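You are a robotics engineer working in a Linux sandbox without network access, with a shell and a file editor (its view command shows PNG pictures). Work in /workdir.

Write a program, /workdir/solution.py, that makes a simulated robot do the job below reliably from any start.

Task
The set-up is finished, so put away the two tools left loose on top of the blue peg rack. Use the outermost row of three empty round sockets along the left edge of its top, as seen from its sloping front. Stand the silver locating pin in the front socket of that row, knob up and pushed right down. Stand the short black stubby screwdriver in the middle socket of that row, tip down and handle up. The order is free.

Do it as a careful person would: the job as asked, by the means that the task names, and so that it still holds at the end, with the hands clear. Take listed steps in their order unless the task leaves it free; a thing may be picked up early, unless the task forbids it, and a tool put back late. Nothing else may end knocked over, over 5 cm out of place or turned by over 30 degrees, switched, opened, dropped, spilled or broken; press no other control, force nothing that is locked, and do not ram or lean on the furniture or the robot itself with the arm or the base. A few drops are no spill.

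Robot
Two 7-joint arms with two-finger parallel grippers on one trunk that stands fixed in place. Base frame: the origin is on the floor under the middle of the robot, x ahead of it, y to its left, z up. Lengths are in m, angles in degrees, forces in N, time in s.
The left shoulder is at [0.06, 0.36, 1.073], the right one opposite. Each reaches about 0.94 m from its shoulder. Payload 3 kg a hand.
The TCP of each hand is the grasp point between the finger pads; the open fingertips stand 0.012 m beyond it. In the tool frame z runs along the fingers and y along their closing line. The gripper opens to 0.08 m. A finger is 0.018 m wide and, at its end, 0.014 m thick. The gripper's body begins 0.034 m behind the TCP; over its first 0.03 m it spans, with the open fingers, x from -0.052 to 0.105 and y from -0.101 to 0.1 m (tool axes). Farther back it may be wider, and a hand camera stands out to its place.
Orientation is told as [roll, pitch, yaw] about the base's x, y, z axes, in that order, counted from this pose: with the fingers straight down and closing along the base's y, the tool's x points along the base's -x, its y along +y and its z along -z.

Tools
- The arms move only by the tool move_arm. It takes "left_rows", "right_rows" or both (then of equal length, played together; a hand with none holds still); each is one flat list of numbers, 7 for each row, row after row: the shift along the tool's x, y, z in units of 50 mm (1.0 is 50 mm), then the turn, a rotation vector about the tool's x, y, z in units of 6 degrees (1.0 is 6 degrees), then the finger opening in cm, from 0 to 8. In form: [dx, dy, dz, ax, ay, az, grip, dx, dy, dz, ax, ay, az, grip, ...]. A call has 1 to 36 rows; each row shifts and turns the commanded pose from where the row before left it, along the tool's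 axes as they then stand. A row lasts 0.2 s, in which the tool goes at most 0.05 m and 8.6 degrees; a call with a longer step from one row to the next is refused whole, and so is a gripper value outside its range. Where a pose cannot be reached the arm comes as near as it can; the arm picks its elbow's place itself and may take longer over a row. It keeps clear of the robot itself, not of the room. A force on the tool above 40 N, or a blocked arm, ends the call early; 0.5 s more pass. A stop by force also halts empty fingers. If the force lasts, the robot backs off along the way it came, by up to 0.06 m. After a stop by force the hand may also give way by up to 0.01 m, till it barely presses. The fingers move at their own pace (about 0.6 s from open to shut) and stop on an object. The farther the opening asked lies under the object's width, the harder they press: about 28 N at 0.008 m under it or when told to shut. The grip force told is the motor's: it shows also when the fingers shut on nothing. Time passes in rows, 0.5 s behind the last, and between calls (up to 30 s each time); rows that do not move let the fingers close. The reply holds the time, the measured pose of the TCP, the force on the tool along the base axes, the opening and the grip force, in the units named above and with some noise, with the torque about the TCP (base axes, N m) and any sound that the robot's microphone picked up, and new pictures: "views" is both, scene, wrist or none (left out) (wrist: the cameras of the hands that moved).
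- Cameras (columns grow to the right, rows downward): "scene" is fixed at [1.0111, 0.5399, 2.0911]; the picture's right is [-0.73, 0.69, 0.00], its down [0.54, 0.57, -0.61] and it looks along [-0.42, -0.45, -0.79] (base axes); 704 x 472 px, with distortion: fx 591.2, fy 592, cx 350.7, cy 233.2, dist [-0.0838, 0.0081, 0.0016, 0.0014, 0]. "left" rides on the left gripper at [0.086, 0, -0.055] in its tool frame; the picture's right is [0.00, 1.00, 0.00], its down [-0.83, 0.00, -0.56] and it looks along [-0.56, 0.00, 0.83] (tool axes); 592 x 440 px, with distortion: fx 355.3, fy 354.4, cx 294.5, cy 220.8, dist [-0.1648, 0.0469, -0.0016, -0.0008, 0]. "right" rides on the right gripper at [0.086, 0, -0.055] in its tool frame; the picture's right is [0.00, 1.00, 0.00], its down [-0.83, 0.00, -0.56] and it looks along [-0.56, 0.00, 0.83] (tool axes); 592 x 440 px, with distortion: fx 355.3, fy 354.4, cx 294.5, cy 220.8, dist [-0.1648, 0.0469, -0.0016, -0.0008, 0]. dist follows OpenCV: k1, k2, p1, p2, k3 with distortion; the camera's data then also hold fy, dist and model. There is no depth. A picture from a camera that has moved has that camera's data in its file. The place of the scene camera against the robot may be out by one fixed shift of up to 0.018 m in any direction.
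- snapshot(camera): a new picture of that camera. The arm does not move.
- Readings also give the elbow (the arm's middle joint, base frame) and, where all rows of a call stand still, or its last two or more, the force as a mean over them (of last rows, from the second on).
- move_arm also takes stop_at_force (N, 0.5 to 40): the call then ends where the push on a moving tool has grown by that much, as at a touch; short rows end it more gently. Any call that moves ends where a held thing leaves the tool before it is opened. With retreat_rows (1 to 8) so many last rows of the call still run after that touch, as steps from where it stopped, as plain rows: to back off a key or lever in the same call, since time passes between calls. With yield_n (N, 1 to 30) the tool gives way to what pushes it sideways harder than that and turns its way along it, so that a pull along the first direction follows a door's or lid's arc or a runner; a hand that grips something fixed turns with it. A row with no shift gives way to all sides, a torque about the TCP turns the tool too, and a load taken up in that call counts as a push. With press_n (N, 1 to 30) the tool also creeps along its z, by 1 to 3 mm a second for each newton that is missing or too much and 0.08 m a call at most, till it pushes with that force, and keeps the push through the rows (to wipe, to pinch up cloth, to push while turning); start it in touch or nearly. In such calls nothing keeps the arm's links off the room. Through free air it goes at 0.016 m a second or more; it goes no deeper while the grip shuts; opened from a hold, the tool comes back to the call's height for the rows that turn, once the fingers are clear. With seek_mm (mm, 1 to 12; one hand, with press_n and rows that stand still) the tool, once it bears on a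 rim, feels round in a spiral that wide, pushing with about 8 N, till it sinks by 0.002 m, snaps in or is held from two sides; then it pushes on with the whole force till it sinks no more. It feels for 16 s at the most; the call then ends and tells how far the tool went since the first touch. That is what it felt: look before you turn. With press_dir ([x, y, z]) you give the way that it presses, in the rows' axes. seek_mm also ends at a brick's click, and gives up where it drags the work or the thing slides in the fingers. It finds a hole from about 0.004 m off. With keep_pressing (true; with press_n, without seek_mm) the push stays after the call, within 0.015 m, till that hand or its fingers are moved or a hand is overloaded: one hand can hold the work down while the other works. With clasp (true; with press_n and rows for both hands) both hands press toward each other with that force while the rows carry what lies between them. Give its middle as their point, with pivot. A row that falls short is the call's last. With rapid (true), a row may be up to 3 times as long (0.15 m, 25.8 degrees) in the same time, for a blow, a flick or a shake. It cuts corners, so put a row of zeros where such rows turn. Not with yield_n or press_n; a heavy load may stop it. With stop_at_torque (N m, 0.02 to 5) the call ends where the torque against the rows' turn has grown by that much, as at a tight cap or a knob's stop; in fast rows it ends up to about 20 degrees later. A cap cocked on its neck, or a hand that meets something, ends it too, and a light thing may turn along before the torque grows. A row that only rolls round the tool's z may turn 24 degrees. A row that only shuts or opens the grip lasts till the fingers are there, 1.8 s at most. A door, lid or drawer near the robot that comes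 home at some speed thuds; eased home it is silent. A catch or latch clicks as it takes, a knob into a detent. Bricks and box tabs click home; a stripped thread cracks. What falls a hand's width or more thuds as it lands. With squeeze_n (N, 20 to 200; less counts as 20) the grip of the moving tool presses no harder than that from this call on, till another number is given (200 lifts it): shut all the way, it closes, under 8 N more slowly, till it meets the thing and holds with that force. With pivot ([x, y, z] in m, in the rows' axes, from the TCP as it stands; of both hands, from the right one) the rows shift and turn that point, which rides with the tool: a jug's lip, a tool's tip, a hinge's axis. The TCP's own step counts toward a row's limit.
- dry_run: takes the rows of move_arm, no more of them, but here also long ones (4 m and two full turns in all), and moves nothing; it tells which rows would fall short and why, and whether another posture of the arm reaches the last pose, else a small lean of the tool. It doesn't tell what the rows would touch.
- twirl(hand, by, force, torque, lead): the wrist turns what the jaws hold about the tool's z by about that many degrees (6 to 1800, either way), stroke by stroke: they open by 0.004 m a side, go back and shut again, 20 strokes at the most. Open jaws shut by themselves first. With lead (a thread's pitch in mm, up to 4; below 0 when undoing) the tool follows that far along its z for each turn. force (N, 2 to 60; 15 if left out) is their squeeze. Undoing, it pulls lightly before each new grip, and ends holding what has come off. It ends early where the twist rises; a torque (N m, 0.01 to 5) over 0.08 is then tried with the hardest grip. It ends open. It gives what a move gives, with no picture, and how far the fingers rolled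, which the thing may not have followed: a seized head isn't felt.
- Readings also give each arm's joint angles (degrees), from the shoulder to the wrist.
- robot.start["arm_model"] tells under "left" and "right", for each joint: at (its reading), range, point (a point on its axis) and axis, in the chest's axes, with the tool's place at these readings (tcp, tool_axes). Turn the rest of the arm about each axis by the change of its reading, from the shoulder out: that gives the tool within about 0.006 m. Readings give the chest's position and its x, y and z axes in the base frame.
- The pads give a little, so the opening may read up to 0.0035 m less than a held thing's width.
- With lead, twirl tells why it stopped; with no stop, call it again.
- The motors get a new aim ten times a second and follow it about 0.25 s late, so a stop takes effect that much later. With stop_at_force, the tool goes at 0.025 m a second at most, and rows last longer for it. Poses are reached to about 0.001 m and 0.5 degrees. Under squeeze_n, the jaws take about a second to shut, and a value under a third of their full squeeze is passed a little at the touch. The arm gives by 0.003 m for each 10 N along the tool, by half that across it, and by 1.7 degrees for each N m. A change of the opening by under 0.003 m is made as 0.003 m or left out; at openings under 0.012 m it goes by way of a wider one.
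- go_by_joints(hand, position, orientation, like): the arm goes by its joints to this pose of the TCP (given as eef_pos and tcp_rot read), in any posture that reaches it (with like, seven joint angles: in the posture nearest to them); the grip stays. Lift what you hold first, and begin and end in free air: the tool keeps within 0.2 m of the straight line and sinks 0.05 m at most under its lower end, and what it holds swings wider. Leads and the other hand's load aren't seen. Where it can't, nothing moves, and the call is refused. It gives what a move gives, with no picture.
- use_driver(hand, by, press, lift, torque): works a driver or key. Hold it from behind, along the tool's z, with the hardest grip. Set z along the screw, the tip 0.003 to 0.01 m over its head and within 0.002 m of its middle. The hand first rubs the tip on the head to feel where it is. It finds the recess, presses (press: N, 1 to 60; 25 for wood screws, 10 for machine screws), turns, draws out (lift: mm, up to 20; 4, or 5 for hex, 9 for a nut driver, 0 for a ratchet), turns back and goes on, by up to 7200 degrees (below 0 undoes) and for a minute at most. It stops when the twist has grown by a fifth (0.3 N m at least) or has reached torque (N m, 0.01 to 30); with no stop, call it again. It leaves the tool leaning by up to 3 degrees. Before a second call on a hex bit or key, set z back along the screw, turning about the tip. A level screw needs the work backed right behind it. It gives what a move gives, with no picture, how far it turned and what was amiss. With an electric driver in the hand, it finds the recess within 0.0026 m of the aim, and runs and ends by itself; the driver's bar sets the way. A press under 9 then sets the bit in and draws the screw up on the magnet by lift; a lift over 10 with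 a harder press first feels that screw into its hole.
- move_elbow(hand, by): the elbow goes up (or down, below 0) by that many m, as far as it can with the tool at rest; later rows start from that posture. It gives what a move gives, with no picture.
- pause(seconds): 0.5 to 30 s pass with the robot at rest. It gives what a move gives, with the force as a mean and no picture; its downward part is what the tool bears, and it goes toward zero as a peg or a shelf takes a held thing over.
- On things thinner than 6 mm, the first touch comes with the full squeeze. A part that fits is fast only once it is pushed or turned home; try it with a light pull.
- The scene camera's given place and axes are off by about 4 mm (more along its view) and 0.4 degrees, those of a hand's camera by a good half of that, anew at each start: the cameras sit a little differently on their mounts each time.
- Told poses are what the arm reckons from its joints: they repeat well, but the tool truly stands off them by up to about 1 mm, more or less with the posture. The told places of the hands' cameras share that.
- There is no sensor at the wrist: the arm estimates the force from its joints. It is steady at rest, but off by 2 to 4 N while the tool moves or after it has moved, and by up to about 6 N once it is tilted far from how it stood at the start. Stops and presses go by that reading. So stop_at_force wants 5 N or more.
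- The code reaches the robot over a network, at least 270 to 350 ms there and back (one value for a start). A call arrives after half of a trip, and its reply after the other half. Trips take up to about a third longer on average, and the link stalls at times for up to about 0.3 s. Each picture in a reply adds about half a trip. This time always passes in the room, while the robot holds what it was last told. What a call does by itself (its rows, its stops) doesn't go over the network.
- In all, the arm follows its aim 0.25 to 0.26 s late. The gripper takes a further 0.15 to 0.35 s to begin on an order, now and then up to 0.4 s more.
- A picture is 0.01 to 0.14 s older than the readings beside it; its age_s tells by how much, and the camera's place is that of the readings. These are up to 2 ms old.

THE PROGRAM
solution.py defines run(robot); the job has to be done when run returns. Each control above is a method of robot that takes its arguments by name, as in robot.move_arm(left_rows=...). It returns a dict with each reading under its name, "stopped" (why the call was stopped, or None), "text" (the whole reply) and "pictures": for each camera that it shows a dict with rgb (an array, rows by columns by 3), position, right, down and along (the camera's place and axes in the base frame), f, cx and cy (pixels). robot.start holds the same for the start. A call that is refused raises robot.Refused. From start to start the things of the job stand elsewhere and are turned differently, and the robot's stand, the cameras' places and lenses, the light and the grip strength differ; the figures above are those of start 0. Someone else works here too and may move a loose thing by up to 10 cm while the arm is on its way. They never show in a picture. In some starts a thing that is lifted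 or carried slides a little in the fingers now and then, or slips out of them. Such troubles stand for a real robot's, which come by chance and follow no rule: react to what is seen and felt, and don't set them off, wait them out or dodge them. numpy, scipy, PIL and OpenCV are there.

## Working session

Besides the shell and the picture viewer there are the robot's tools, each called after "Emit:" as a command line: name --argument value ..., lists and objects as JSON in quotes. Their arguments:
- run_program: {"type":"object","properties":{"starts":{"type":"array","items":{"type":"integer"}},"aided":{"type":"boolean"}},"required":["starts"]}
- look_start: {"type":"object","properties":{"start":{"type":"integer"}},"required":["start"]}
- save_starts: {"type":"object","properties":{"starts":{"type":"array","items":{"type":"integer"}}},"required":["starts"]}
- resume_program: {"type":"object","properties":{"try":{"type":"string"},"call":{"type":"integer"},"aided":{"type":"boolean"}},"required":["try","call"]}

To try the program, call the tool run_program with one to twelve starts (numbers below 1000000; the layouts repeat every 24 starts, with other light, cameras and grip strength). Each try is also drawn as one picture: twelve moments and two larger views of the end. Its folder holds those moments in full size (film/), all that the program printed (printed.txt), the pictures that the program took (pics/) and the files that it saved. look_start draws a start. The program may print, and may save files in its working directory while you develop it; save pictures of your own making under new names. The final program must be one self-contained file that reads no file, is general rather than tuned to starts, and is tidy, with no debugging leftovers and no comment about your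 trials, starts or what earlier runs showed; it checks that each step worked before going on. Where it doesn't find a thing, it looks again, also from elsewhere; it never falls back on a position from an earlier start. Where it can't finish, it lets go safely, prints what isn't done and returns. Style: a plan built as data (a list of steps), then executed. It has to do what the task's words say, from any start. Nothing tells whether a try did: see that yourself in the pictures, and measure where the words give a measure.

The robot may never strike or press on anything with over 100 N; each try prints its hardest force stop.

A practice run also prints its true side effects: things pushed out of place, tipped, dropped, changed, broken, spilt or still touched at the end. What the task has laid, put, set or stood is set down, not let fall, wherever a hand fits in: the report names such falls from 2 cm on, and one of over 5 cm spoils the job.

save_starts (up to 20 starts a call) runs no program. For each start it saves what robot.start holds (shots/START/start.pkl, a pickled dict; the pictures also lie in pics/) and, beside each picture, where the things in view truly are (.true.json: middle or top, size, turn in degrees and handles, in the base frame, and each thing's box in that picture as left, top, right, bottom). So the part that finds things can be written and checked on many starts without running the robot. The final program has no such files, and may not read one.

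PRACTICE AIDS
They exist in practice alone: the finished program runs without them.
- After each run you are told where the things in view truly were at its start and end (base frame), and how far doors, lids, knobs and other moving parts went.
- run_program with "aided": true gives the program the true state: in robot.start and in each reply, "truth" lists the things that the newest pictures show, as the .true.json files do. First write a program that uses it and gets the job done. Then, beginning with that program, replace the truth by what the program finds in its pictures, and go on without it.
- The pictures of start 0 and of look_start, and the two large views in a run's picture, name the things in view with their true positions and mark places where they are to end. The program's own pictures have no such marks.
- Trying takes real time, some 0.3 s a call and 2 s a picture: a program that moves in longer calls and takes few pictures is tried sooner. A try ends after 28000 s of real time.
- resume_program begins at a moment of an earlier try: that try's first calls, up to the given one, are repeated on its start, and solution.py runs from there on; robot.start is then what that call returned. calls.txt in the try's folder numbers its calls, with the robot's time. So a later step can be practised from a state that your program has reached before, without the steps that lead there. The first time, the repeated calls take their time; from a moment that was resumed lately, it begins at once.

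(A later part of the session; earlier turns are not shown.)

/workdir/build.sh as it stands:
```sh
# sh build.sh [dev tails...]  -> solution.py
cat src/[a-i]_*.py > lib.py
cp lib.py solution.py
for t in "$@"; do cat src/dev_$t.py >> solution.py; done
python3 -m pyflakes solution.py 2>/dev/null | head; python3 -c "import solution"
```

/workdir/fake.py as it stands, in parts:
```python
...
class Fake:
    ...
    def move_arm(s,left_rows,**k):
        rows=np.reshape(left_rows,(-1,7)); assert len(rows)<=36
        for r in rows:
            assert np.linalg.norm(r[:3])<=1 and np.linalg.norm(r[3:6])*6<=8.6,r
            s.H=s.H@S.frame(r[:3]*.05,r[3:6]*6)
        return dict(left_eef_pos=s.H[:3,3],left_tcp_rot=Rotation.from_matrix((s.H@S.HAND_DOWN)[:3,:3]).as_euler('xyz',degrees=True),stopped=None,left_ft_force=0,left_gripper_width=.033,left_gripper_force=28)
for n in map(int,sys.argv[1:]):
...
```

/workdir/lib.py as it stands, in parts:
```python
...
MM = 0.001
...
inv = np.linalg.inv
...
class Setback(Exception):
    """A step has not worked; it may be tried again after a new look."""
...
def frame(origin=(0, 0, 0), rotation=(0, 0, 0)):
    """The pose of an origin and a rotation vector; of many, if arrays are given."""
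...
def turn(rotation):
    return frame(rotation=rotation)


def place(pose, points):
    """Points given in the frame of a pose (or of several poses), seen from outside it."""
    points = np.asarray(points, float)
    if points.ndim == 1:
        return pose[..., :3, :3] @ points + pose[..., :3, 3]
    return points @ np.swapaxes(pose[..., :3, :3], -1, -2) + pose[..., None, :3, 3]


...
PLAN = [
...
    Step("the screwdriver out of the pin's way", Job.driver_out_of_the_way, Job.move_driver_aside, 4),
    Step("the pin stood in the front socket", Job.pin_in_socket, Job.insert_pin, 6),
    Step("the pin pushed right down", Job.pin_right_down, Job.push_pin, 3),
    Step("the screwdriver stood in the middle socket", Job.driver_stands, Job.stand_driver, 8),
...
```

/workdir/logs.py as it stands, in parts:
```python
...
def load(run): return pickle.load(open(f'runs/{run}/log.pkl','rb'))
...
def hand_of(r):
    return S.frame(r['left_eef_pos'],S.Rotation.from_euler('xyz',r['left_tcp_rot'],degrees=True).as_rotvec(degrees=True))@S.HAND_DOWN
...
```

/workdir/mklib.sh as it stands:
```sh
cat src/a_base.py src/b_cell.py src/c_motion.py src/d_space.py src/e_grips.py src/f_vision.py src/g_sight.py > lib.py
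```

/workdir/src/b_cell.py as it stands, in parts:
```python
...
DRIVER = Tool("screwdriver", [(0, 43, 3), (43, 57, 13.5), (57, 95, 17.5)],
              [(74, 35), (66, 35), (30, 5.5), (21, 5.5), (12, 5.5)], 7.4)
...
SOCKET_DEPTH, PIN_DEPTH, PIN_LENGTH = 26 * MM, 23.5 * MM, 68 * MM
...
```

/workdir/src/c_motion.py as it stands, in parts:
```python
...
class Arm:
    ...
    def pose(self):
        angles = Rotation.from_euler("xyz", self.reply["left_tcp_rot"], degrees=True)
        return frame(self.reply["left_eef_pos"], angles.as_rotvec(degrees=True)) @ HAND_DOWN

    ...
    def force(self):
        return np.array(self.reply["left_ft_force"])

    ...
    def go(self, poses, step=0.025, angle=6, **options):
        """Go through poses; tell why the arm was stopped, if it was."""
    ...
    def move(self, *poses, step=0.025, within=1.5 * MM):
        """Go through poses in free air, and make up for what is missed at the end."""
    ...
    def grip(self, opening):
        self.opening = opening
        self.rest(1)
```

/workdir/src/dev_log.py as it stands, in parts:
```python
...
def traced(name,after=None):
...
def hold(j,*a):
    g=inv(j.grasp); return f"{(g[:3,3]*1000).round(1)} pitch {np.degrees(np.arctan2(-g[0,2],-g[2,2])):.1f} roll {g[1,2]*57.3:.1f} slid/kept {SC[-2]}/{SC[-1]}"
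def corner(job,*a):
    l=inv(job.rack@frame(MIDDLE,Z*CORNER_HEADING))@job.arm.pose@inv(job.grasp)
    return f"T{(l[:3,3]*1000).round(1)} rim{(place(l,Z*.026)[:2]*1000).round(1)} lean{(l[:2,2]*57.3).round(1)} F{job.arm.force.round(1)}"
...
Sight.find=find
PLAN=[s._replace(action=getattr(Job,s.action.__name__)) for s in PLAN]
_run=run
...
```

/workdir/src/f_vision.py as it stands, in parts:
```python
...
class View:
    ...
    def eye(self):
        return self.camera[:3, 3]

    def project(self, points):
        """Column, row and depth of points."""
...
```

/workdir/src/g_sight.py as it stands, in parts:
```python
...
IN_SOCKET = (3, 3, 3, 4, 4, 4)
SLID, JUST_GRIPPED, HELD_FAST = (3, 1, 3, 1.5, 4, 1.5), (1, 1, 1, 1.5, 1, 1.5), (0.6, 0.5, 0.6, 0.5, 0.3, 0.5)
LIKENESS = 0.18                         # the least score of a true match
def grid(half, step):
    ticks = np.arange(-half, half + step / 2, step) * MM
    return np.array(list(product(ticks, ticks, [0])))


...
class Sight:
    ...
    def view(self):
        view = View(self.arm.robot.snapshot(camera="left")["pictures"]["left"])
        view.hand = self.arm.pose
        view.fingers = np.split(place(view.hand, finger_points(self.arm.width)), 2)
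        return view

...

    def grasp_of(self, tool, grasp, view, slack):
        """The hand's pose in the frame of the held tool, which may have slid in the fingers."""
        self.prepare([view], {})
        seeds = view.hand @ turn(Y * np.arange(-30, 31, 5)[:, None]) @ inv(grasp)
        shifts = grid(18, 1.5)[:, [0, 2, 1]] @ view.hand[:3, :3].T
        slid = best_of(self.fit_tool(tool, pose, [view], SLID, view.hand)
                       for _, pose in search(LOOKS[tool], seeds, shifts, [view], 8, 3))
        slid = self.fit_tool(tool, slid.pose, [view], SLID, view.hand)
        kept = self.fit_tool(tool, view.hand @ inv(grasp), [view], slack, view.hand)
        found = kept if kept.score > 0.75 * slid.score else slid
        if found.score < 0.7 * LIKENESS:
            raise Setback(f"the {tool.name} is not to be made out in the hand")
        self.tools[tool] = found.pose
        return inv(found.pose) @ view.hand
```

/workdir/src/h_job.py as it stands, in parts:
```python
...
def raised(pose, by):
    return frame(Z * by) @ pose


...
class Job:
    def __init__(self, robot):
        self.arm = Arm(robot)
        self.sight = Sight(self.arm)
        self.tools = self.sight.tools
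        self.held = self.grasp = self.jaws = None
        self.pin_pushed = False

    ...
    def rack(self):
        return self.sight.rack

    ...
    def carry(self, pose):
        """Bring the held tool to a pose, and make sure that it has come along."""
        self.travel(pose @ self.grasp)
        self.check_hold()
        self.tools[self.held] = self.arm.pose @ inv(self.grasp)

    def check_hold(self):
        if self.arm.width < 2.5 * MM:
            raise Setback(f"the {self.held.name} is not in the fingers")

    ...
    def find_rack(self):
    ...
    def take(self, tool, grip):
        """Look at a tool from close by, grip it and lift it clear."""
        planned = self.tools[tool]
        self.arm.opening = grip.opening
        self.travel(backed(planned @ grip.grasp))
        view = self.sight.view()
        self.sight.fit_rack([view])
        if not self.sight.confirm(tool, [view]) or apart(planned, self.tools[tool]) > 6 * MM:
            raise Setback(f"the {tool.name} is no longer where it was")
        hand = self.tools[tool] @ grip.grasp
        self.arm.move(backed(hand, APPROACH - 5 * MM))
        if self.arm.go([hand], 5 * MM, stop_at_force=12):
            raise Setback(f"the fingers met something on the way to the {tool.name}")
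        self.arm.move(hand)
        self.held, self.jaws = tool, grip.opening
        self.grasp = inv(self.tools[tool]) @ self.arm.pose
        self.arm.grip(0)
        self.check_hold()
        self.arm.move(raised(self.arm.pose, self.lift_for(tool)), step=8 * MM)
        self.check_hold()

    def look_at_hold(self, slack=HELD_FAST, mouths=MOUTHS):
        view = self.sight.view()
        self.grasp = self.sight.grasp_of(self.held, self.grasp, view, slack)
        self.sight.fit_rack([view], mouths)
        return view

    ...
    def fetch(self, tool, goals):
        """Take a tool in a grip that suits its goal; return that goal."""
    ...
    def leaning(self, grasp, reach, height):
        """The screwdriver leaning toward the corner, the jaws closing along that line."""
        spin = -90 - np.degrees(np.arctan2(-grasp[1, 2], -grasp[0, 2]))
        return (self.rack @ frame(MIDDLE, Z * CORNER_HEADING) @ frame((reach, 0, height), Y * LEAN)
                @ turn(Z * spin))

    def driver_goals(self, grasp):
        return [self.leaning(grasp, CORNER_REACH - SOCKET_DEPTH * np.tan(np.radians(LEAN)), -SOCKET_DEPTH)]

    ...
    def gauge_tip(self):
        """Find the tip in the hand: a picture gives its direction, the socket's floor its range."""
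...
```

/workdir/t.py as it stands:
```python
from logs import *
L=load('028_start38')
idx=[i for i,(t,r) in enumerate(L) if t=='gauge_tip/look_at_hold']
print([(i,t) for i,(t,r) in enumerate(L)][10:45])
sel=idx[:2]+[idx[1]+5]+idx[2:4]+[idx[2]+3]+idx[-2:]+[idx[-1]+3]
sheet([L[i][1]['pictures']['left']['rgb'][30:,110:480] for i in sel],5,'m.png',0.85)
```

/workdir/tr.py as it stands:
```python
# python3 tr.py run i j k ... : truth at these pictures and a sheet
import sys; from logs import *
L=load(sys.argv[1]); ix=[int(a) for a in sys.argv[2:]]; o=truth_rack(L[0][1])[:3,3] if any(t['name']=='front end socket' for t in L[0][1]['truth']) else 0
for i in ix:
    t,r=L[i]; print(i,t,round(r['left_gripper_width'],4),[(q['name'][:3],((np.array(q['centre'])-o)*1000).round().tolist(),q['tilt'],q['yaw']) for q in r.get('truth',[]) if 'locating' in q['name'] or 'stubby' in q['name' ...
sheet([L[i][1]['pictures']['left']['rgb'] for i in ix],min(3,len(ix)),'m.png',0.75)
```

```bash
cd /workdir; python3 tr.py 029_start4 4 5 10; python3 -c "
from logs import *
L=load('029_start4')
for i in (4,5,10):
    r=L[i][1]; h=hand_of(r); T=[q for q in r['truth'] if 'locating' in q['name']][0]; print((S.place(S.inv(h),np.array(T['centre']))*1000).round(1))"; sed -n 100,112p runs/029_start4/calls.txt
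```

```text
4 insert_pin/look_at_hold 0.0317 [('alu', [45.0, 5.0, 49.0], 0, 153.0), ('stu', [143.0, -10.0, 16.0], 0, 38.0)]
5 insert_pin/look_at_hold 0.0248 [('alu', [5.0, 3.0, 35.0], 5, 153.0), ('stu', [143.0, -10.0, 16.0], 0, 38.0)]
10 insert_pin/look_at_hold 0.0317 [('alu', [0.0, 0.0, 50.0], 0, 153.0), ('stu', [143.0, -10.0, 16.0], 0, 38.0)]
[-0.1 -0.4  6.6]
[ 0.3  6.  19.7]
[ 0.2 -0.5  6.5]
100 209.0 s snapshot
101 211.6 s move_arm
102 217.2 s move_arm
103 219.2 s move_arm
104 220.4 s move_arm
105 221.6 s move_arm
106 222.8 s move_arm
107 224.4 s move_arm
108 225.7 s move_arm
109 226.9 s move_arm
110 228.1 s move_arm
111 229.3 s move_arm
112 230.6 s move_arm
```

View /workdir/m.png

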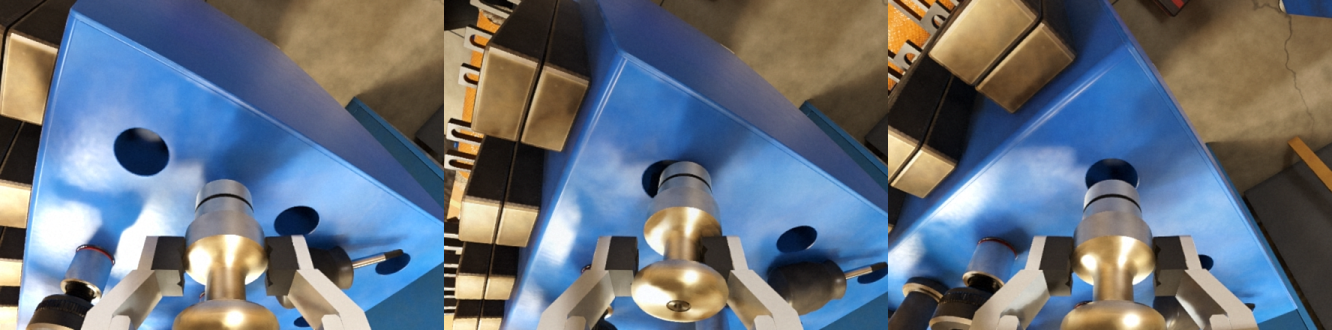

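```bash
cd /workdir; cat > ed.py <<'E'
def sub(path,old,new):
    s=open(path).read(); assert s.count(old)==1,(path,old,s.count(old)); open(path,'w').write(s.replace(old,new))
def between(path,a,b,new):
    s=open(path).read(); i=s.index(a); j=s.index(b,i) if b else len(s); open(path,'w').write(s[:i]+new+s[j:])
g='src/g_sight.py'; h='src/h_job.py'; e='src/e_grips.py'; d='src/dev_log.py'; c='src/c_motion.py'; sp='src/d_space.py'; f='src/f_vision.py'; pl='src/i_plan.py'; b='src/b_cell.py'
E
python3 - <<'E'
from ed import *
sub(g,'''        seeds = view.hand @ turn(Y * np.arange(-30, 31, 5)[:, None]) @ inv(grasp)
        shifts = grid(18, 1.5)[:, [0, 2, 1]] @ view.hand[:3, :3].T
''','''        seeds = view.hand @ turn(list(product((0, -5, 5), range(-30, 31, 5), [0]))) @ inv(grasp)
        along = np.arange(-19.5, 20, 1.5)
        shifts = MM * np.array(list(product(along, np.arange(-6, 7, 1.5), along))) @ view.hand[:3, :3].T
''')
sub(g,"(3, 1, 3, 1.5, 4, 1.5)","(3, 1.5, 3, 3, 4, 1.5)")
sub(g,'''        if found.score < 0.7 * LIKENESS:''','''        if found.score < LIKENESS * (0.7 if found is kept else 1):''')
sub(h,"self.held = self.grasp = self.jaws = None","self.held = self.grasp = self.jaws = self.width = None")
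sub(h,'''        self.arm.grip(0)
        self.check_hold()
''','''        self.arm.grip(0)
        self.width = self.arm.width
        self.check_hold()
''')
sub(h,'''view, slack)
        self.sight.fit_rack''','''view, slack)
        if abs(self.arm.width - self.width) > 3 * MM:
            raise Setback(f"the {self.held.name} has slid out of its grip")
        self.sight.fit_rack''')
E
cat > src/dev_wall.py <<'E'


def main(robot):
    job=Job(robot); job.find_rack(); job.fetch(DRIVER,job.driver_goals); job.carry(job.leaning(job.grasp,0.022,0.015)); job.look_at_hold()
    print('grip',job.arm.reply['left_gripper_force'])
    toward=(job.rack@turn(Z*CORNER_HEADING))[:3,0]
    for rep,z in enumerate((0.2,1.5)):
        job.gauge_tip(); 
        short=frame(-toward*2*MM)@job.driver_goals(job.grasp)[0]@job.grasp
        job.arm.move(raised(job.arm.pose,1.5*MM),raised(short,1.5*MM),raised(short,z*MM),step=2*MM,within=.3*MM)
        def patch():
            v=job.sight.view(); u,w,_=v.project(place(job.arm.pose@inv(job.grasp),Z*.045)); u,w=int(u),int(w)
            return np.ascontiguousarray(v.tones[w-12:w+25,u-70:u+70,0]),u,w
        ref=patch()[0]
        for i in range(12):
            p=patch()[0]; W=np.eye(2,3,dtype=np.float32)
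            m=np.zeros(p.shape,np.uint8); m[:10,52:88]=1; m[:]=1
            try: sh=cv2.findTransformECC(ref[:9,50:90].copy(),p[:9,50:90].copy(),W,0)[1][0,2]
            except Exception: sh=np.nan
            print(rep,i,corner(job),f"push {-job.arm.force@toward:.1f} w {job.arm.width*1000:.1f} px {sh:.2f}")
            job.arm.go([frame(toward*.4*MM)@job.arm.pose],MM)
        job.arm.move(job.leaning(job.grasp,5*MM,4*MM-SOCKET_DEPTH)@job.grasp,job.leaning(job.grasp,5*MM,.015)@job.grasp,job.leaning(job.grasp,.022,.015)@job.grasp,step=.01)
        job.look_at_hold(JUST_GRIPPED); print(hold(job))
E
sh build.sh log wall
```

```text
(no output)
```

Emit:
run_program --starts '[4]' --aided true

```text
start 4: the program ran to its end; ended at 10 s after 6 calls; force stops 0; side effects: none; picture: runs/030_start4/film.png
truly, at the start (base frame, m): aluminium locating pin middle [0.646, 0.205, 1.084], turned 153.0 degrees; front end socket top [0.601, 0.2, 1.024], turned -90.0 degrees; stubby screwdriver middle [0.744, 0.19, 1.066], turned 38.0 degrees; centre end socket top [0.701, 0.2, 1.024], turned -90.0 degrees; black tube clamp screw middle [0.474, -0.095, 1.334], turned to 0.0 degrees (shut -360.0, open 4860.0); black tube clamp screw middle [0.459, -0.016, 1.33], turned to 0.0 degrees (shut -540.0, open 4680.0); black tube clamp screw middle [0.467, -0.205, 1.331], turned to 0.0 degrees (shut -630.0, open 4590.0); black tube clamp head middle [0.478, -0.098, 1.197], turned to -0.0 degrees (shut -169.0, open 171.0); black tube clamp head middle [0.467, -0.023, 1.194], turned to -0.0 degrees (shut -166.0, open 174.0); black tube clamp screw middle [0.468, -0.291, 1.329], turned to 0.0 degrees (shut -810.0, open 4410.0); black tube clamp head middle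 [0.472, -0.204, 1.196], turned to 0.0 degrees (shut -170.0, open 170.0); black tube clamp pad middle [0.48, -0.099, 1.158], slid to 0.0 (shut -0.005, open 0.054); black tube clamp pad middle [0.47, -0.025, 1.154], slid to 0.0 (shut -0.007, open 0.053); black tube clamp pad middle [0.474, -0.204, 1.155], slid to 0.0 (shut -0.008, open 0.052); black tube clamp arm middle [0.607, -0.1, 1.201], slid to 0.0 (shut -0.073, open 0.097); black tube clamp arm middle [0.594, -0.001, 1.201], slid to 0.0 (shut -0.083, open 0.087)
truly, at the end (base frame, m): aluminium locating pin middle [0.646, 0.205, 1.084], turned 153.0 degrees; front end socket top [0.601, 0.2, 1.024], turned -90.0 degrees; stubby screwdriver middle [0.744, 0.19, 1.066], turned 38.0 degrees; centre end socket top [0.701, 0.2, 1.024], turned -90.0 degrees; black tube clamp screw middle [0.474, -0.095, 1.334], turned to 0.0 degrees (shut -360.0, open 4860.0); black tube clamp screw middle [0.459, -0.016, 1.33], turned to 0.0 degrees (shut -540.0, open 4680.0); black tube clamp screw middle [0.467, -0.205, 1.331], turned to 0.0 degrees (shut -630.0, open 4590.0); locking bolt head middle [0.601, 0.1, 1.097], turned to -0.0 degrees (shut 0.0, open 360.0); locking bolt head middle [0.701, 0.1, 1.097], turned to -0.0 degrees (shut 0.0, open 360.0); black tube clamp arm middle [0.594, -0.001, 1.201], slid to 0.0 (shut -0.083, open 0.087); locking bolt middle [0.601, 0.1, 1.051], turned -60.0 degrees; black tube clamp middle [0.596, -0.001, 1.124], turned -80.0 degrees; black tube clamp head middle [0.478, -0.098, 1.197], turned to -0.0 degrees (shut -169.0, open 171.0); black tube clamp head middle [0.467, -0.023, 1.194], turned to -0.0 degrees (shut -166.0, open 174.0); locking bolt middle [0.701, 0.1, 1.051], turned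 -60.0 degrees; black tube clamp screw middle [0.468, -0.291, 1.329], turned to 0.0 degrees (shut -810.0, open 4410.0)
truly, parts that move: black tube clamp screw turns from -360 (shut) to 4860 (open) degrees: 0 at the start, 0 to 0 on the way, 0 at the end; black tube clamp screw turns from -540 (shut) to 4680 (open) degrees: 0 at the start, 0 to 0 on the way, 0 at the end; black tube clamp screw turns from -630 (shut) to 4590 (open) degrees: 0 at the start, 0 to 0 on the way, 0 at the end; black tube clamp head turns from -169 (shut) to 171 (open) degrees: -0 at the start, -0 to -0 on the way, -0 at the end; black tube clamp head turns from -166 (shut) to 174 (open) degrees: -0 at the start, -0 to -0 on the way, -0 at the end; black tube clamp screw turns from -810 (shut) to 4410 (open) degrees: 0 at the start, 0 to 0 on the way, 0 at the end; black tube clamp head turns from -170 (shut) to 170 (open) degrees: 0 at the start, 0 to 0 on the way, 0 at the end; black tube clamp pad slides from -5 (shut) to 54 (open) mm: 0 at the start, 0 to 0 on the way, 0 at the end
Traceback (most recent call last):
  File "solution.py", line 1264, in run
    try: main(Spy(robot))
         ~~~~^^^^^^^^^^^^
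  File "solution.py", line 1273, in main
    job=Job(robot); job.find_rack(); job.fetch(DRIVER,job.driver_goals); job.carry(job.leaning(job.grasp,0.022,0.015)); job.look_at_hold()
                                     ~~~~~~~~~^^^^^^^^^^^^^^^^^^^^^^^^^
  File "solution.py", line 1048, in fetch
    raise Setback(f"the hand cannot bring the {tool.name} to its socket")
<run_path>.Setback: the hand cannot bring the screwdriver to its socket
```

```bash
cd /workdir; python3 - <<'E'
from ed import *
sub('src/dev_wall.py',"    job=Job(robot); job.find_rack(); ","    del PLAN[4:]; _run(robot); job=JOBS[0]; ")
sub(d,"PLAN=[s._replace","JOBS=[]; traced('__init__',lambda j,*a:JOBS.append(j))\nPLAN=[s._replace")
E
sh build.sh log wall
```

```text
(no output)
```

Emit:
run_program --starts '[4]' --aided true

```text
start 4: the program ran to its end; ended at 263 s after 153 calls; force stops 0; side effects: stubby screwdriver is still touched; picture: runs/031_start4/film.png
truly, at the start (base frame, m): aluminium locating pin middle [0.646, 0.205, 1.084], turned 153.0 degrees; front end socket top [0.601, 0.2, 1.024], turned -90.0 degrees; stubby screwdriver middle [0.744, 0.19, 1.066], turned 38.0 degrees; centre end socket top [0.701, 0.2, 1.024], turned -90.0 degrees; black tube clamp screw middle [0.474, -0.095, 1.334], turned to 0.0 degrees (shut -360.0, open 4860.0); black tube clamp screw middle [0.459, -0.016, 1.33], turned to 0.0 degrees (shut -540.0, open 4680.0); black tube clamp screw middle [0.467, -0.205, 1.331], turned to 0.0 degrees (shut -630.0, open 4590.0); black tube clamp head middle [0.478, -0.098, 1.197], turned to -0.0 degrees (shut -169.0, open 171.0); black tube clamp head middle [0.467, -0.023, 1.194], turned to -0.0 degrees (shut -166.0,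 open 174.0); black tube clamp screw middle [0.468, -0.291, 1.329], turned to 0.0 degrees (shut -810.0, open 4410.0); black tube clamp head middle [0.472, -0.204, 1.196], turned to 0.0 degrees (shut -170.0, open 170.0); black tube clamp pad middle [0.48, -0.099, 1.158], slid to 0.0 (shut -0.005, open 0.054); black tube clamp pad middle [0.47, -0.025, 1.154], slid to 0.0 (shut -0.007, open 0.053); black tube clamp pad middle [0.474, -0.204, 1.155], slid to 0.0 (shut -0.008, open 0.052); black tube clamp arm middle [0.607, -0.1, 1.201], slid to 0.0 (shut -0.073, open 0.097); black tube clamp arm middle [0.594, -0.001, 1.201], slid to 0.0 (shut -0.083, open 0.087)
truly, at the end (base frame, m): aluminium locating pin middle [0.602, 0.199, 1.064], turned 162.0 degrees; front end socket top [0.601, 0.2, 1.024], turned -90.0 degrees; stubby screwdriver middle [0.677, 0.191, 1.113], turned 100.0 degrees; centre end socket top [0.701, 0.2, 1.024], turned -90.0 degrees; black tube clamp screw middle [0.474, -0.095, 1.334], turned to 0.0 degrees (shut -360.0, open 4860.0); locking bolt head middle [0.701, 0.1, 1.097], turned to -0.0 degrees (shut 0.0, open 360.0); black tube clamp screw middle [0.459, -0.016, 1.33], turned to 0.0 degrees (shut -540.0, open 4680.0); locking bolt head middle [0.601, 0.1, 1.097], turned to -0.0 degrees (shut 0.0, open 360.0); locking bolt middle [0.701, 0.1, 1.051], turned -60.0 degrees; locking bolt middle [0.601, 0.1, 1.051], turned -60.0 degrees; black tube clamp screw middle [0.467, -0.205, 1.331], turned to 0.0 degrees (shut -630.0, open 4590.0); locking bolt head middle [0.701, 0.0, 1.097], turned to -0.0 degrees (shut 0.0, open 360.0); black tube clamp middle [0.596, -0.001, 1.124], turned -80.0 degrees; black tube clamp pad middle [0.73,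 -0.011, 1.154], slid to 0.0 (shut -0.012, open 0.046); locking bolt middle [0.701, 0.0, 1.051], turned -60.0 degrees; black tube clamp head middle [0.73, -0.009, 1.2], turned to -0.0 degrees (shut -168.0, open 172.0)
truly, parts that move: black tube clamp screw turns from -360 (shut) to 4860 (open) degrees: 0 at the start, 0 to 0 on the way, 0 at the end; black tube clamp screw turns from -540 (shut) to 4680 (open) degrees: 0 at the start, 0 to 0 on the way, 0 at the end; black tube clamp screw turns from -630 (shut) to 4590 (open) degrees: 0 at the start, 0 to 0 on the way, 0 at the end; black tube clamp head turns from -169 (shut) to 171 (open) degrees: -0 at the start, -0 to -0 on the way, -0 at the end; black tube clamp head turns from -166 (shut) to 174 (open) degrees: -0 at the start, -0 to -0 on the way, -0 at the end; black tube clamp screw turns from -810 (shut) to 4410 (open) degrees: 0 at the start, 0 to 0 on the way, 0 at the end; black tube clamp head turns from -170 (shut) to 170 (open) degrees: 0 at the start, 0 to 0 on the way, 0 at the end; black tube clamp pad slides from -5 (shut) to 54 (open) mm: 0 at the start, 0 to 0 on the way, 0 at the end
Not done: the pin pushed right down
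grip 28.1
0 0 T[  8.8  -0.6 -25.7] rim[10.2 -0.5] lean[3.  0.3] F[ 0. -1.  3.] push -0.5 w 34.9 px -0.08
0 1 T[  8.8  -0.6 -25.7] rim[10.2 -0.5] lean[3.  0.3] F[ 0.3 -1.2  3.1] push -0.3 w 34.7 px 0.98
0 2 T[  9.1  -0.4 -25.6] rim[10.6 -0.3] lean[3.2 0.2] F[ 2.5 -0.8  3.2] push 1.8 w 34.7 px 1.24
0 3 T[  9.2  -0.4 -25.6] rim[10.7 -0.3] lean[3.2 0.2] F[ 2.1 -0.8  3. ] push 1.4 w 34.7 px 1.14
0 4 T[  9.3  -0.5 -25.6] rim[10.8 -0.4] lean[3.2 0.2] F[ 2.3 -0.9  2.9] push 1.5 w 34.7 px 1.16
0 5 T[  9.9  -0.4 -25.6] rim[11.3 -0.3] lean[3.2 0.3] F[2.2 0.2 3.7] push 2.0 w 34.7 px 1.19
0 6 T[  9.9  -0.4 -25.6] rim[11.4 -0.2] lean[3.2 0.3] F[2.3 0.  3.5] push 2.0 w 34.7 px 0.02
0 7 T[  9.9  -0.6 -25.7] rim[11.4 -0.5] lean[3.2 0.2] F[ 3.3 -0.7  2.1] push 2.5 w 34.7 px 0.85
0 8 T[  9.9  -0.5 -25.6] rim[11.4 -0.5] lean[3.5 0.1] F[5.7 0.4 2.1] push 5.1 w 34.7 px 1.41
0 9 T[  9.9  -0.5 -25.6] rim[11.4 -0.5] lean[3.5 0.1] F[5.8 0.3 1.8] push 5.2 w 34.7 px 1.33
0 10 T[  9.9  -0.5 -25.6] rim[11.4 -0.5] lean[3.5 0.1] F[6.  0.3 2.1] push 5.3 w 34.7 px 1.31
0 11 T[  9.8  -0.6 -25.6] rim[11.4 -0.6] lean[3.7 0.1] F[7.5 0.8 2.3] push 6.9 w 34.7 px 1.34
1 0 T[  8.8  -0.1 -24.7] rim[9.9 0. ] lean[2.5 0.2] F[ 0.6 -0.5 -2.4] push 0.3 w 34.7 px 0.08
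1 1 T[  8.8  -0.1 -24.7] rim[9.9 0. ] lean[2.5 0.2] F[ 1.  -0.7 -2.5] push 0.5 w 34.7 px -0.11
1 2 T[ 10.    0.2 -24.4] rim[11.1  0.3] lean[2.5 0.2] F[ 1.5 -1.8  0.2] push 0.4 w 34.7 px 1.12
1 3 T[  9.9   0.1 -24.4] rim[11.   0.2] lean[2.5 0.2] F[ 1.6 -1.8  0.1] push 0.5 w 34.7 px 0.01
1 4 T[  9.9   0.1 -24.4] rim[11.   0.2] lean[2.5 0.2] F[ 1.6 -1.5  0. ] push 0.6 w 34.7 px 0.06
1 5 T[ 10.4   0.3 -24.4] rim[11.5  0.4] lean[2.5 0.2] F[ 2.3 -1.6 -0.9] push 1.2 w 34.7 px -1.56
1 6 T[ 10.4   0.3 -24.5] rim[11.5  0.4] lean[2.5 0.2] F[ 2.2 -1.5 -0.7] push 1.2 w 34.7 px 0.45
1 7 T[ 10.9  -0.2 -24.7] rim[12.2 -0.1] lean[2.7 0.1] F[ 4.7 -0.9 -0.7] push 3.6 w 34.7 px -0.76
1 8 T[ 11.   -0.2 -24.7] rim[12.3 -0.2] lean[2.7 0.1] F[ 4.7 -0.6 -0.5] push 3.8 w 34.7 px -0.80
1 9 T[ 11.1   0.1 -24.7] rim[12.3  0.1] lean[2.8 0.1] F[ 5.  -0.1 -0.5] push 4.3 w 34.7 px -0.34
1 10 T[ 11.1   0.1 -24.7] rim[12.4  0.2] lean[2.8 0.1] F[ 4.9 -0.4 -0.4] push 4.0 w 34.7 px -0.48
1 11 T[ 11.1   0.3 -24.7] rim[12.5  0.2] lean[ 3.  -0.1] F[ 9.  -0.7 -1.6] push 7.4 w 34.7 px -0.24
```

```bash
cd /workdir; ls; cat build.sh; wc -l src/*; cat src/h_job.py src/i_plan.py
```

```text
build.sh
build_dev.sh
cal.npy
cal.py
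cam.py
ed.py
exp.py
exp2.py
f1.txt
f2.txt
fake.py
lg.py
lib.py
logs.py
m.png
m_left0.png
m_left1.png
m_scene0.png
m_scene1.png
mklib.sh
mont.py
old_collect.py
pics
rect.py
runs
shots
solution.py
src
start0
study.py
t.py
tab.py
tab2.py
tr.py
xlib.py
z.png
# sh build.sh [dev tails...]  -> solution.py
cat src/[a-i]_*.py > lib.py
cp lib.py solution.py
for t in "$@"; do cat src/dev_$t.py >> solution.py; done
python3 -m pyflakes solution.py 2>/dev/null | head; python3 -c "import solution"
   65 src/a_base.py
   32 src/b_cell.py
  141 src/c_motion.py
   93 src/d_space.py
   50 src/dev_exp.py
   66 src/dev_log.py
   23 src/dev_wall.py
  105 src/e_grips.py
  231 src/f_vision.py
  160 src/g_sight.py
  346 src/h_job.py
   31 src/i_plan.py
 1343 total


# --------------------------------------------------------------------- job
# The socket is far wider than the screwdriver's shaft, and its wall has six corners. The
# screwdriver stands only if its tip is close to a corner and its shaft leans into that corner.

CORNER_HEADING, CORNER_REACH, LEAN = 210, 12.4 * MM, 2.7
VIEWPOINTS = np.array([                 # camera and target in the rack's frame
    [(0.04, 0.14, 0.21), (0.1, -0.01, 0)], [(-0.08, 0, 0.24), (0.07, -0.03, 0)],
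    [(0.12, 0.12, 0.2), (0.14, -0.06, 0)], [(-0.05, 0.1, 0.17), (0.04, -0.05, 0)],
    [(0.05, 0.02, 0.26), (0.11, -0.06, 0)]])


def raised(pose, by):
    return frame(Z * by) @ pose


def tilt_of(pose):
    return norm(swing(Z, pose[:3, 2]))


def uprighted(pose, origin):
    """A tool's pose swung upright and brought to a point."""
    return frame(origin, swing(pose[:3, 2], Z)) @ turn(rotation_of(pose))


class Job:
    def __init__(self, robot):
        self.arm = Arm(robot)
        self.sight = Sight(self.arm)
        self.tools = self.sight.tools
        self.held = self.grasp = self.jaws = self.width = None
        self.pin_pushed = False

    @property
    def rack(self):
        return self.sight.rack

    def space(self, without=None):
        return Space(self.arm, self.rack, self.sight.others(without))

    def in_rack(self, tool):
        return inv(self.rack) @ self.tools[tool]

    # ---- getting about

    def travel(self, goal):
        """Go to a pose of the hand by a free way."""
        load = shell_of(self.held, inv(self.grasp)) if self.held else NO_LOAD
        opening = max(self.arm.opening, self.arm.width)
        routes = self.space(self.held).routes(self.arm.pose, goal, opening, load)
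        route = next(filter(self.arm.reaches, islice(routes, 8)), None)
        if not route:
            raise Setback("there is no free way")
        self.arm.move(*route)

    def carry(self, pose):
        """Bring the held tool to a pose, and make sure that it has come along."""
        self.travel(pose @ self.grasp)
        self.check_hold()
        self.tools[self.held] = self.arm.pose @ inv(self.grasp)

    def check_hold(self):
        if self.arm.width < 2.5 * MM:
            raise Setback(f"the {self.held.name} is not in the fingers")

    def rise(self):
        """Leave the top, so far that the fingers pass over whatever stands on it."""
        hand, opening, space = self.arm.pose, self.arm.width, self.space()
        if space.above(place(hand, finger_points(opening))) > 0.08:
            return
        ways = [[backed(hand, back), raised(backed(hand, back), up)]
                for back, up in ((0.05, 0.04), (0.02, 0.07), (0.08, 0), (0.05, 0), (0, 0.04))]
        ways.sort(key=lambda way: -min(4 * MM, *(space.room(pose, opening) for pose in path_through(way, 0.01))))
        for way in islice(filter(self.arm.reaches, ways), 1):
            self.arm.move(*way, step=0.015)

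    # ---- looking

    def views(self):
        """Pictures of the top, one from each viewpoint that can be reached."""
        self.rise()
        for eye, target in VIEWPOINTS:
            space = self.space()
            hands = [hand for hand in hands_for_view(place(self.rack, eye), place(self.rack, target))
                     if space.room(hand, OPEN) > 0.02 and self.arm.stretch(hand) < 0.99]
            try:
                self.travel(min(hands, key=lambda hand: max(0.93, self.arm.stretch(hand))))
            except (Setback, ValueError):
                continue
            if self.arm.opening != OPEN:
                self.arm.grip(OPEN)
            yield self.sight.view()

    def find_rack(self):
        pictures = self.arm.robot.start["pictures"]
        guesses = [self.sight.search_rack([View(pictures[name])]) for name in ("scene", "left")]
        self.sight.rack = max(guesses, key=lambda guess: guess[0])[1]
        views = []
        for view in self.views():
            views.append(view)
            self.sight.rack = self.sight.search_rack(views)[1]
            if len(views) > 1 and self.sight.fit_rack(views, drift=4):
                return self.find_tools(views)
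        raise Setback("the rack is not to be seen")

    def find_tools(self, views=()):
        """Find both tools anew, from as many sides as it takes."""
        views, more = list(views), self.views()
        missing = [DRIVER, PIN]
        while missing:
            if len(views) > 1:
                missing = [tool for tool in missing if not self.sight.find(tool, views[-3:])]
            if missing:
                view = next(more, None)
                if not view:
                    self.tools.pop(missing[0], None)
                    raise Setback(f"the {missing[0].name} is not to be seen")
                views.append(view)

    # ---- taking and putting

    def choose(self, tool, moves):
        """The first of some moves that the arm can make from where it is."""
        for move in moves:
            pick, put = (pose @ move.grip.grasp for pose in (self.tools[tool], move.goal))
            sunk = max(0, self.rack[2, 3] - move.goal[2, 3])
            come = next(self.space().routes(self.arm.pose, backed(pick), move.grip.opening), None)
            go = come and next(self.space(tool).routes(
                raised(pick, self.lift_for(tool)), raised(put, sunk + 0.015), 0.036,
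                shell_of(tool, inv(move.grip.grasp))), None)
            if go and self.arm.reaches([*come, pick, *go, put]):
                return move

    def lift_for(self, tool):
        return 0.015 + max(0, -self.in_rack(tool)[2, 3])

    def take(self, tool, grip):
        """Look at a tool from close by, grip it and lift it clear."""
        planned = self.tools[tool]
        self.arm.opening = grip.opening
        self.travel(backed(planned @ grip.grasp))
        view = self.sight.view()
        self.sight.fit_rack([view])
        if not self.sight.confirm(tool, [view]) or apart(planned, self.tools[tool]) > 6 * MM:
            raise Setback(f"the {tool.name} is no longer where it was")
        hand = self.tools[tool] @ grip.grasp
        self.arm.move(backed(hand, APPROACH - 5 * MM))
        if self.arm.go([hand], 5 * MM, stop_at_force=12):
            raise Setback(f"the fingers met something on the way to the {tool.name}")
        self.arm.move(hand)
        self.held, self.jaws = tool, grip.opening
        self.grasp = inv(self.tools[tool]) @ self.arm.pose
        self.arm.grip(0)
        self.width = self.arm.width
        self.check_hold()
        self.arm.move(raised(self.arm.pose, self.lift_for(tool)), step=8 * MM)
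        self.check_hold()

    def look_at_hold(self, slack=HELD_FAST, mouths=MOUTHS):
        view = self.sight.view()
        self.grasp = self.sight.grasp_of(self.held, self.grasp, view, slack)
        if abs(self.arm.width - self.width) > 3 * MM:
            raise Setback(f"the {self.held.name} has slid out of its grip")
        self.sight.fit_rack([view], mouths)
        return view

    def let_go(self):
        self.tools[self.held] = self.arm.pose @ inv(self.grasp)
        self.held = None
        self.arm.grip(self.jaws)
        self.arm.move(backed(self.arm.pose), step=0.012)

    def set_down(self, pose):
        self.carry(raised(pose, 0.012))
        self.arm.feel(-Z * 0.025)
        self.let_go()

    def put_aside(self):
        """Put the held tool down on the free spot of the top that is the least way off."""
        tool, space = self.held, self.space(self.held)
        spots = Planner(tool, space, None).spots
        if tool is PIN:
            spots = [uprighted(self.arm.pose @ inv(self.grasp), place(spot, Z * PIN.holds[0, 0]) - Z * 0.016) for spot in spots]
        spots = sorted(spots, key=lambda spot: self.arm.off(spot @ self.grasp))
        usable = (spot for spot in spots if space.effort(spot @ self.grasp, self.jaws) < np.inf)
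        self.arm.move(raised(self.arm.pose, max(0, 0.012 - space.above(
            shell_of(tool, self.arm.pose @ inv(self.grasp))))), step=8 * MM)
        for spot in islice(usable, 4):
            with suppress(Setback):
                return self.set_down(spot)
        self.arm.feel(-Z * 0.1)
        self.let_go()

    def let_go_safely(self):
        self.arm.rest()
        if self.held and self.arm.width > 2.5 * MM:
            self.put_aside()
        self.tools.pop(self.held, None)
        self.held = None
        self.rise()

    def relay(self, tool, move):
        """Lay a tool down anew, where it can be taken better."""
        self.take(tool, move.grip)
        self.set_down(move.goal)
        if not self.sight.confirm(tool, [self.sight.view()]):
            self.find_tools()

    def fetch(self, tool, goals):
        """Take a tool in a grip that suits its goal; return that goal."""
        for _ in range(4):
            move = self.choose(tool, Planner(tool, self.space(tool), goals).moves(self.tools[tool]))
            if not move:
                break
            if move.final:
                self.take(tool, move.grip)
                self.look_at_hold(JUST_GRIPPED)
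                return move.goal
            self.relay(tool, move)
        raise Setback(f"the hand cannot bring the {tool.name} to its socket")

    # ---- the pin

    def pin_goals(self, grasp):
        return [self.rack @ frame(FRONT - Z * PIN_DEPTH, Z * spin) for spin in range(0, 360, 30)]

    def driver_out_of_the_way(self):
        """Whether the pin can be put in, and the screwdriver be taken afterwards."""
        if self.pin_in_socket():
            return True
        seated, driver = self.pin_goals(None)[0], self.tools[DRIVER]
        return (distance_to(cylinders_of(PIN, seated), shell_of(DRIVER, driver)) > 2 * MM
                and any(grips_on(DRIVER, driver, ANYHOW, Space(self.arm, self.rack, {PIN: seated})))
                and any(Planner(PIN, self.space(PIN), self.pin_goals).moves(self.tools[PIN])))

    def move_driver_aside(self):
        planner = Planner(DRIVER, self.space(DRIVER), self.driver_goals)
        front = place(self.rack, FRONT)
        planner.spots = np.array([spot for spot in planner.spots
                                  if norm(shell_of(DRIVER, spot) - front, axis=1).min() > 0.035])
        pose = self.tools[DRIVER]
        move = self.choose(DRIVER, ranked(planner.by_spot(pose, 30, 0) + planner.by_spot(pose, 30, 1)))
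        if not move:
            raise Setback("the screwdriver cannot be moved aside")
        self.relay(DRIVER, move)

    def pin_in_socket(self):
        pose = self.in_rack(PIN)
        return norm(pose[:2, 3] - FRONT[:2]) < 5 * MM and pose[2, 3] < -6 * MM and tilt_of(pose) < 12

    def insert_pin(self):
        goal = self.fetch(PIN, self.pin_goals)
        self.carry(raised(goal, PIN_DEPTH + 0.015))
        self.look_at_hold()
        self.arm.move(uprighted(self.tools[PIN], place(self.rack, FRONT + Z * 4 * MM)) @ self.grasp,
                      step=8 * MM, within=0.5 * MM)
        self.arm.feel(-Z * 0.024, force=8)
        if self.depth_of_held() < 5 * MM:
            self.arm.rest(5, press_n=12, seek_mm=4, press_dir=(-self.arm.pose[2, :3]).tolist())
            self.arm.feel(Z * 4 * MM, force=40)
        if self.depth_of_held() < 5 * MM:
            raise Setback("the pin has not found the socket")
        self.arm.feel(-Z * 0.035, force=20)
        self.let_go()
        if not self.sight.confirm(PIN, [self.sight.view()], IN_SOCKET):
            self.find_tools()

    def depth_of_held(self):
        return self.rack[2, 3] - (self.arm.pose @ inv(self.grasp))[2, 3]

    def pin_right_down(self):
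        pose = self.in_rack(PIN)
        return self.pin_pushed and self.pin_in_socket() and pose[2, 3] < 4 * MM - PIN_DEPTH

    def push_pin(self):
        """Push on the knob with the shut fingers; they feel where it comes to rest."""
        knob, space = place(self.tools[PIN], Z * PIN_LENGTH), self.space(PIN)
        tips = frame(-Z * FINGERTIP)
        hands = [frame(knob + Z * 5 * MM) @ hand_at((0, 0, 0, x, y, twist)) @ tips
                 for x, y in product((0, -8, 8), repeat=2) for twist in range(-200, 101, 15)]
        hand = min(hands, key=lambda hand: space.effort(hand, 0) + space.effort(raised(hand, -0.015), 0)
                   + tilt_of(hand @ HAND_DOWN) / 8 + self.arm.off(hand) * 4)
        self.travel(raised(hand, 0.02))
        self.arm.grip(0)
        self.arm.move(hand, step=0.01)
        touched = self.arm.feel(-Z * 0.045, force=31)
        depth = self.rack[2, 3] + PIN_LENGTH - place(self.arm.pose, Z * FINGERTIP)[2]
        self.pin_pushed = touched and abs(depth - PIN_DEPTH) < 3 * MM
        self.arm.move(raised(hand, 0.045), step=0.012)
        self.arm.grip(0.05)
        self.tools[PIN] = uprighted(self.tools[PIN], place(self.rack, FRONT - Z * depth))
        if not self.sight.confirm(PIN, [self.sight.view()], IN_SOCKET):
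            self.find_tools()

    # ---- the screwdriver

    def leaning(self, grasp, reach, height):
        """The screwdriver leaning toward the corner, the jaws closing along that line."""
        spin = -90 - np.degrees(np.arctan2(-grasp[1, 2], -grasp[0, 2]))
        return (self.rack @ frame(MIDDLE, Z * CORNER_HEADING) @ frame((reach, 0, height), Y * LEAN)
                @ turn(Z * spin))

    def driver_goals(self, grasp):
        return [self.leaning(grasp, CORNER_REACH - SOCKET_DEPTH * np.tan(np.radians(LEAN)), -SOCKET_DEPTH)]

    def driver_stands(self):
        pose = self.in_rack(DRIVER)
        return norm(pose[:2, 3] - MIDDLE[:2]) < 0.016 and pose[2, 3] < -0.02 and tilt_of(pose) < 9

    def gauge_tip(self):
        """Find the tip in the hand: a picture gives its direction, the socket's floor its range."""
        self.arm.move(self.leaning(self.grasp, 0.022, 5 * MM) @ self.grasp, step=8 * MM)
        view = self.look_at_hold(mouths=MOUTHS[1:2])
        self.arm.move(self.leaning(self.grasp, 5 * MM, 5 * MM) @ self.grasp,
                      self.leaning(self.grasp, 5 * MM, 3 * MM - SOCKET_DEPTH) @ self.grasp, step=8 * MM)
        touched = self.arm.feel(-Z * 0.01, step=0.3 * MM)
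        too_high = SOCKET_DEPTH - self.depth_of_held()
        if not touched or abs(too_high) > 2.5 * MM:
            raise Setback("the tip has not found the socket's floor")
        pose = self.tools[DRIVER]
        sight_line = pose[:3, 3] - view.eye
        self.grasp = inv(frame(-sight_line * too_high / sight_line[2]) @ pose) @ view.hand

    def lean_into_corner(self):
        """Bring the tip close to the corner, then move on until the shaft bears on the rim."""
        toward = (self.rack @ turn(Z * CORNER_HEADING))[:3, 0]
        short = frame(-toward * 1.5 * MM) @ self.driver_goals(self.grasp)[0] @ self.grasp
        self.arm.move(raised(self.arm.pose, 1.5 * MM), raised(short, MM), raised(short, 0.2 * MM),
                      step=2 * MM, within=0.3 * MM)
        free = self.arm.force
        for step in (2, 0.5, 0.5, 0.5, 0.5, 0.5):
            self.arm.go([frame(toward * step * MM) @ self.arm.pose], MM)
            if (free - self.arm.force) @ toward > 6:
                return
        raise Setback("the shaft has not met the socket's wall")

    def stand_driver(self):
        self.fetch(DRIVER, self.driver_goals)
        self.carry(self.leaning(self.grasp, 0.022, 0.015))
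        self.look_at_hold()
        self.gauge_tip()
        self.lean_into_corner()
        self.arm.grip(self.arm.width + 5 * MM)
        self.let_go()
        self.find_tools()


# -------------------------------------------------------------------- plan

Step = namedtuple("Step", "aim reached action tries")
PLAN = [
    Step("the rack and the tools found", lambda job: len(job.tools) == 2, Job.find_rack, 3),
    Step("the screwdriver out of the pin's way", Job.driver_out_of_the_way, Job.move_driver_aside, 4),
    Step("the pin stood in the front socket", Job.pin_in_socket, Job.insert_pin, 6),
    Step("the pin pushed right down", Job.pin_right_down, Job.push_pin, 3),
    Step("the screwdriver stood in the middle socket", Job.driver_stands, Job.stand_driver, 8),
]


def run(robot):
    """Work on the first step that is not reached, until all are or one has no tries left."""
    job = Job(robot)
    tries = {step: step.tries for step in PLAN}
    while step := next((step for step in PLAN if not step.reached(job)), None):
        if not tries[step]:
            print("Not done:", "; ".join(each.aim for each in PLAN[PLAN.index(step):]))
            return
        tries[step] -= 1
        try:
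            step.action(job)
        except (Setback, robot.Refused) as setback:
            print(f"Setback on the way to {step.aim}: {setback}")
            with suppress(Setback, robot.Refused):
                job.let_go_safely()
                job.find_tools()
    print("Done: the pin and the screwdriver stand in their sockets.")
```

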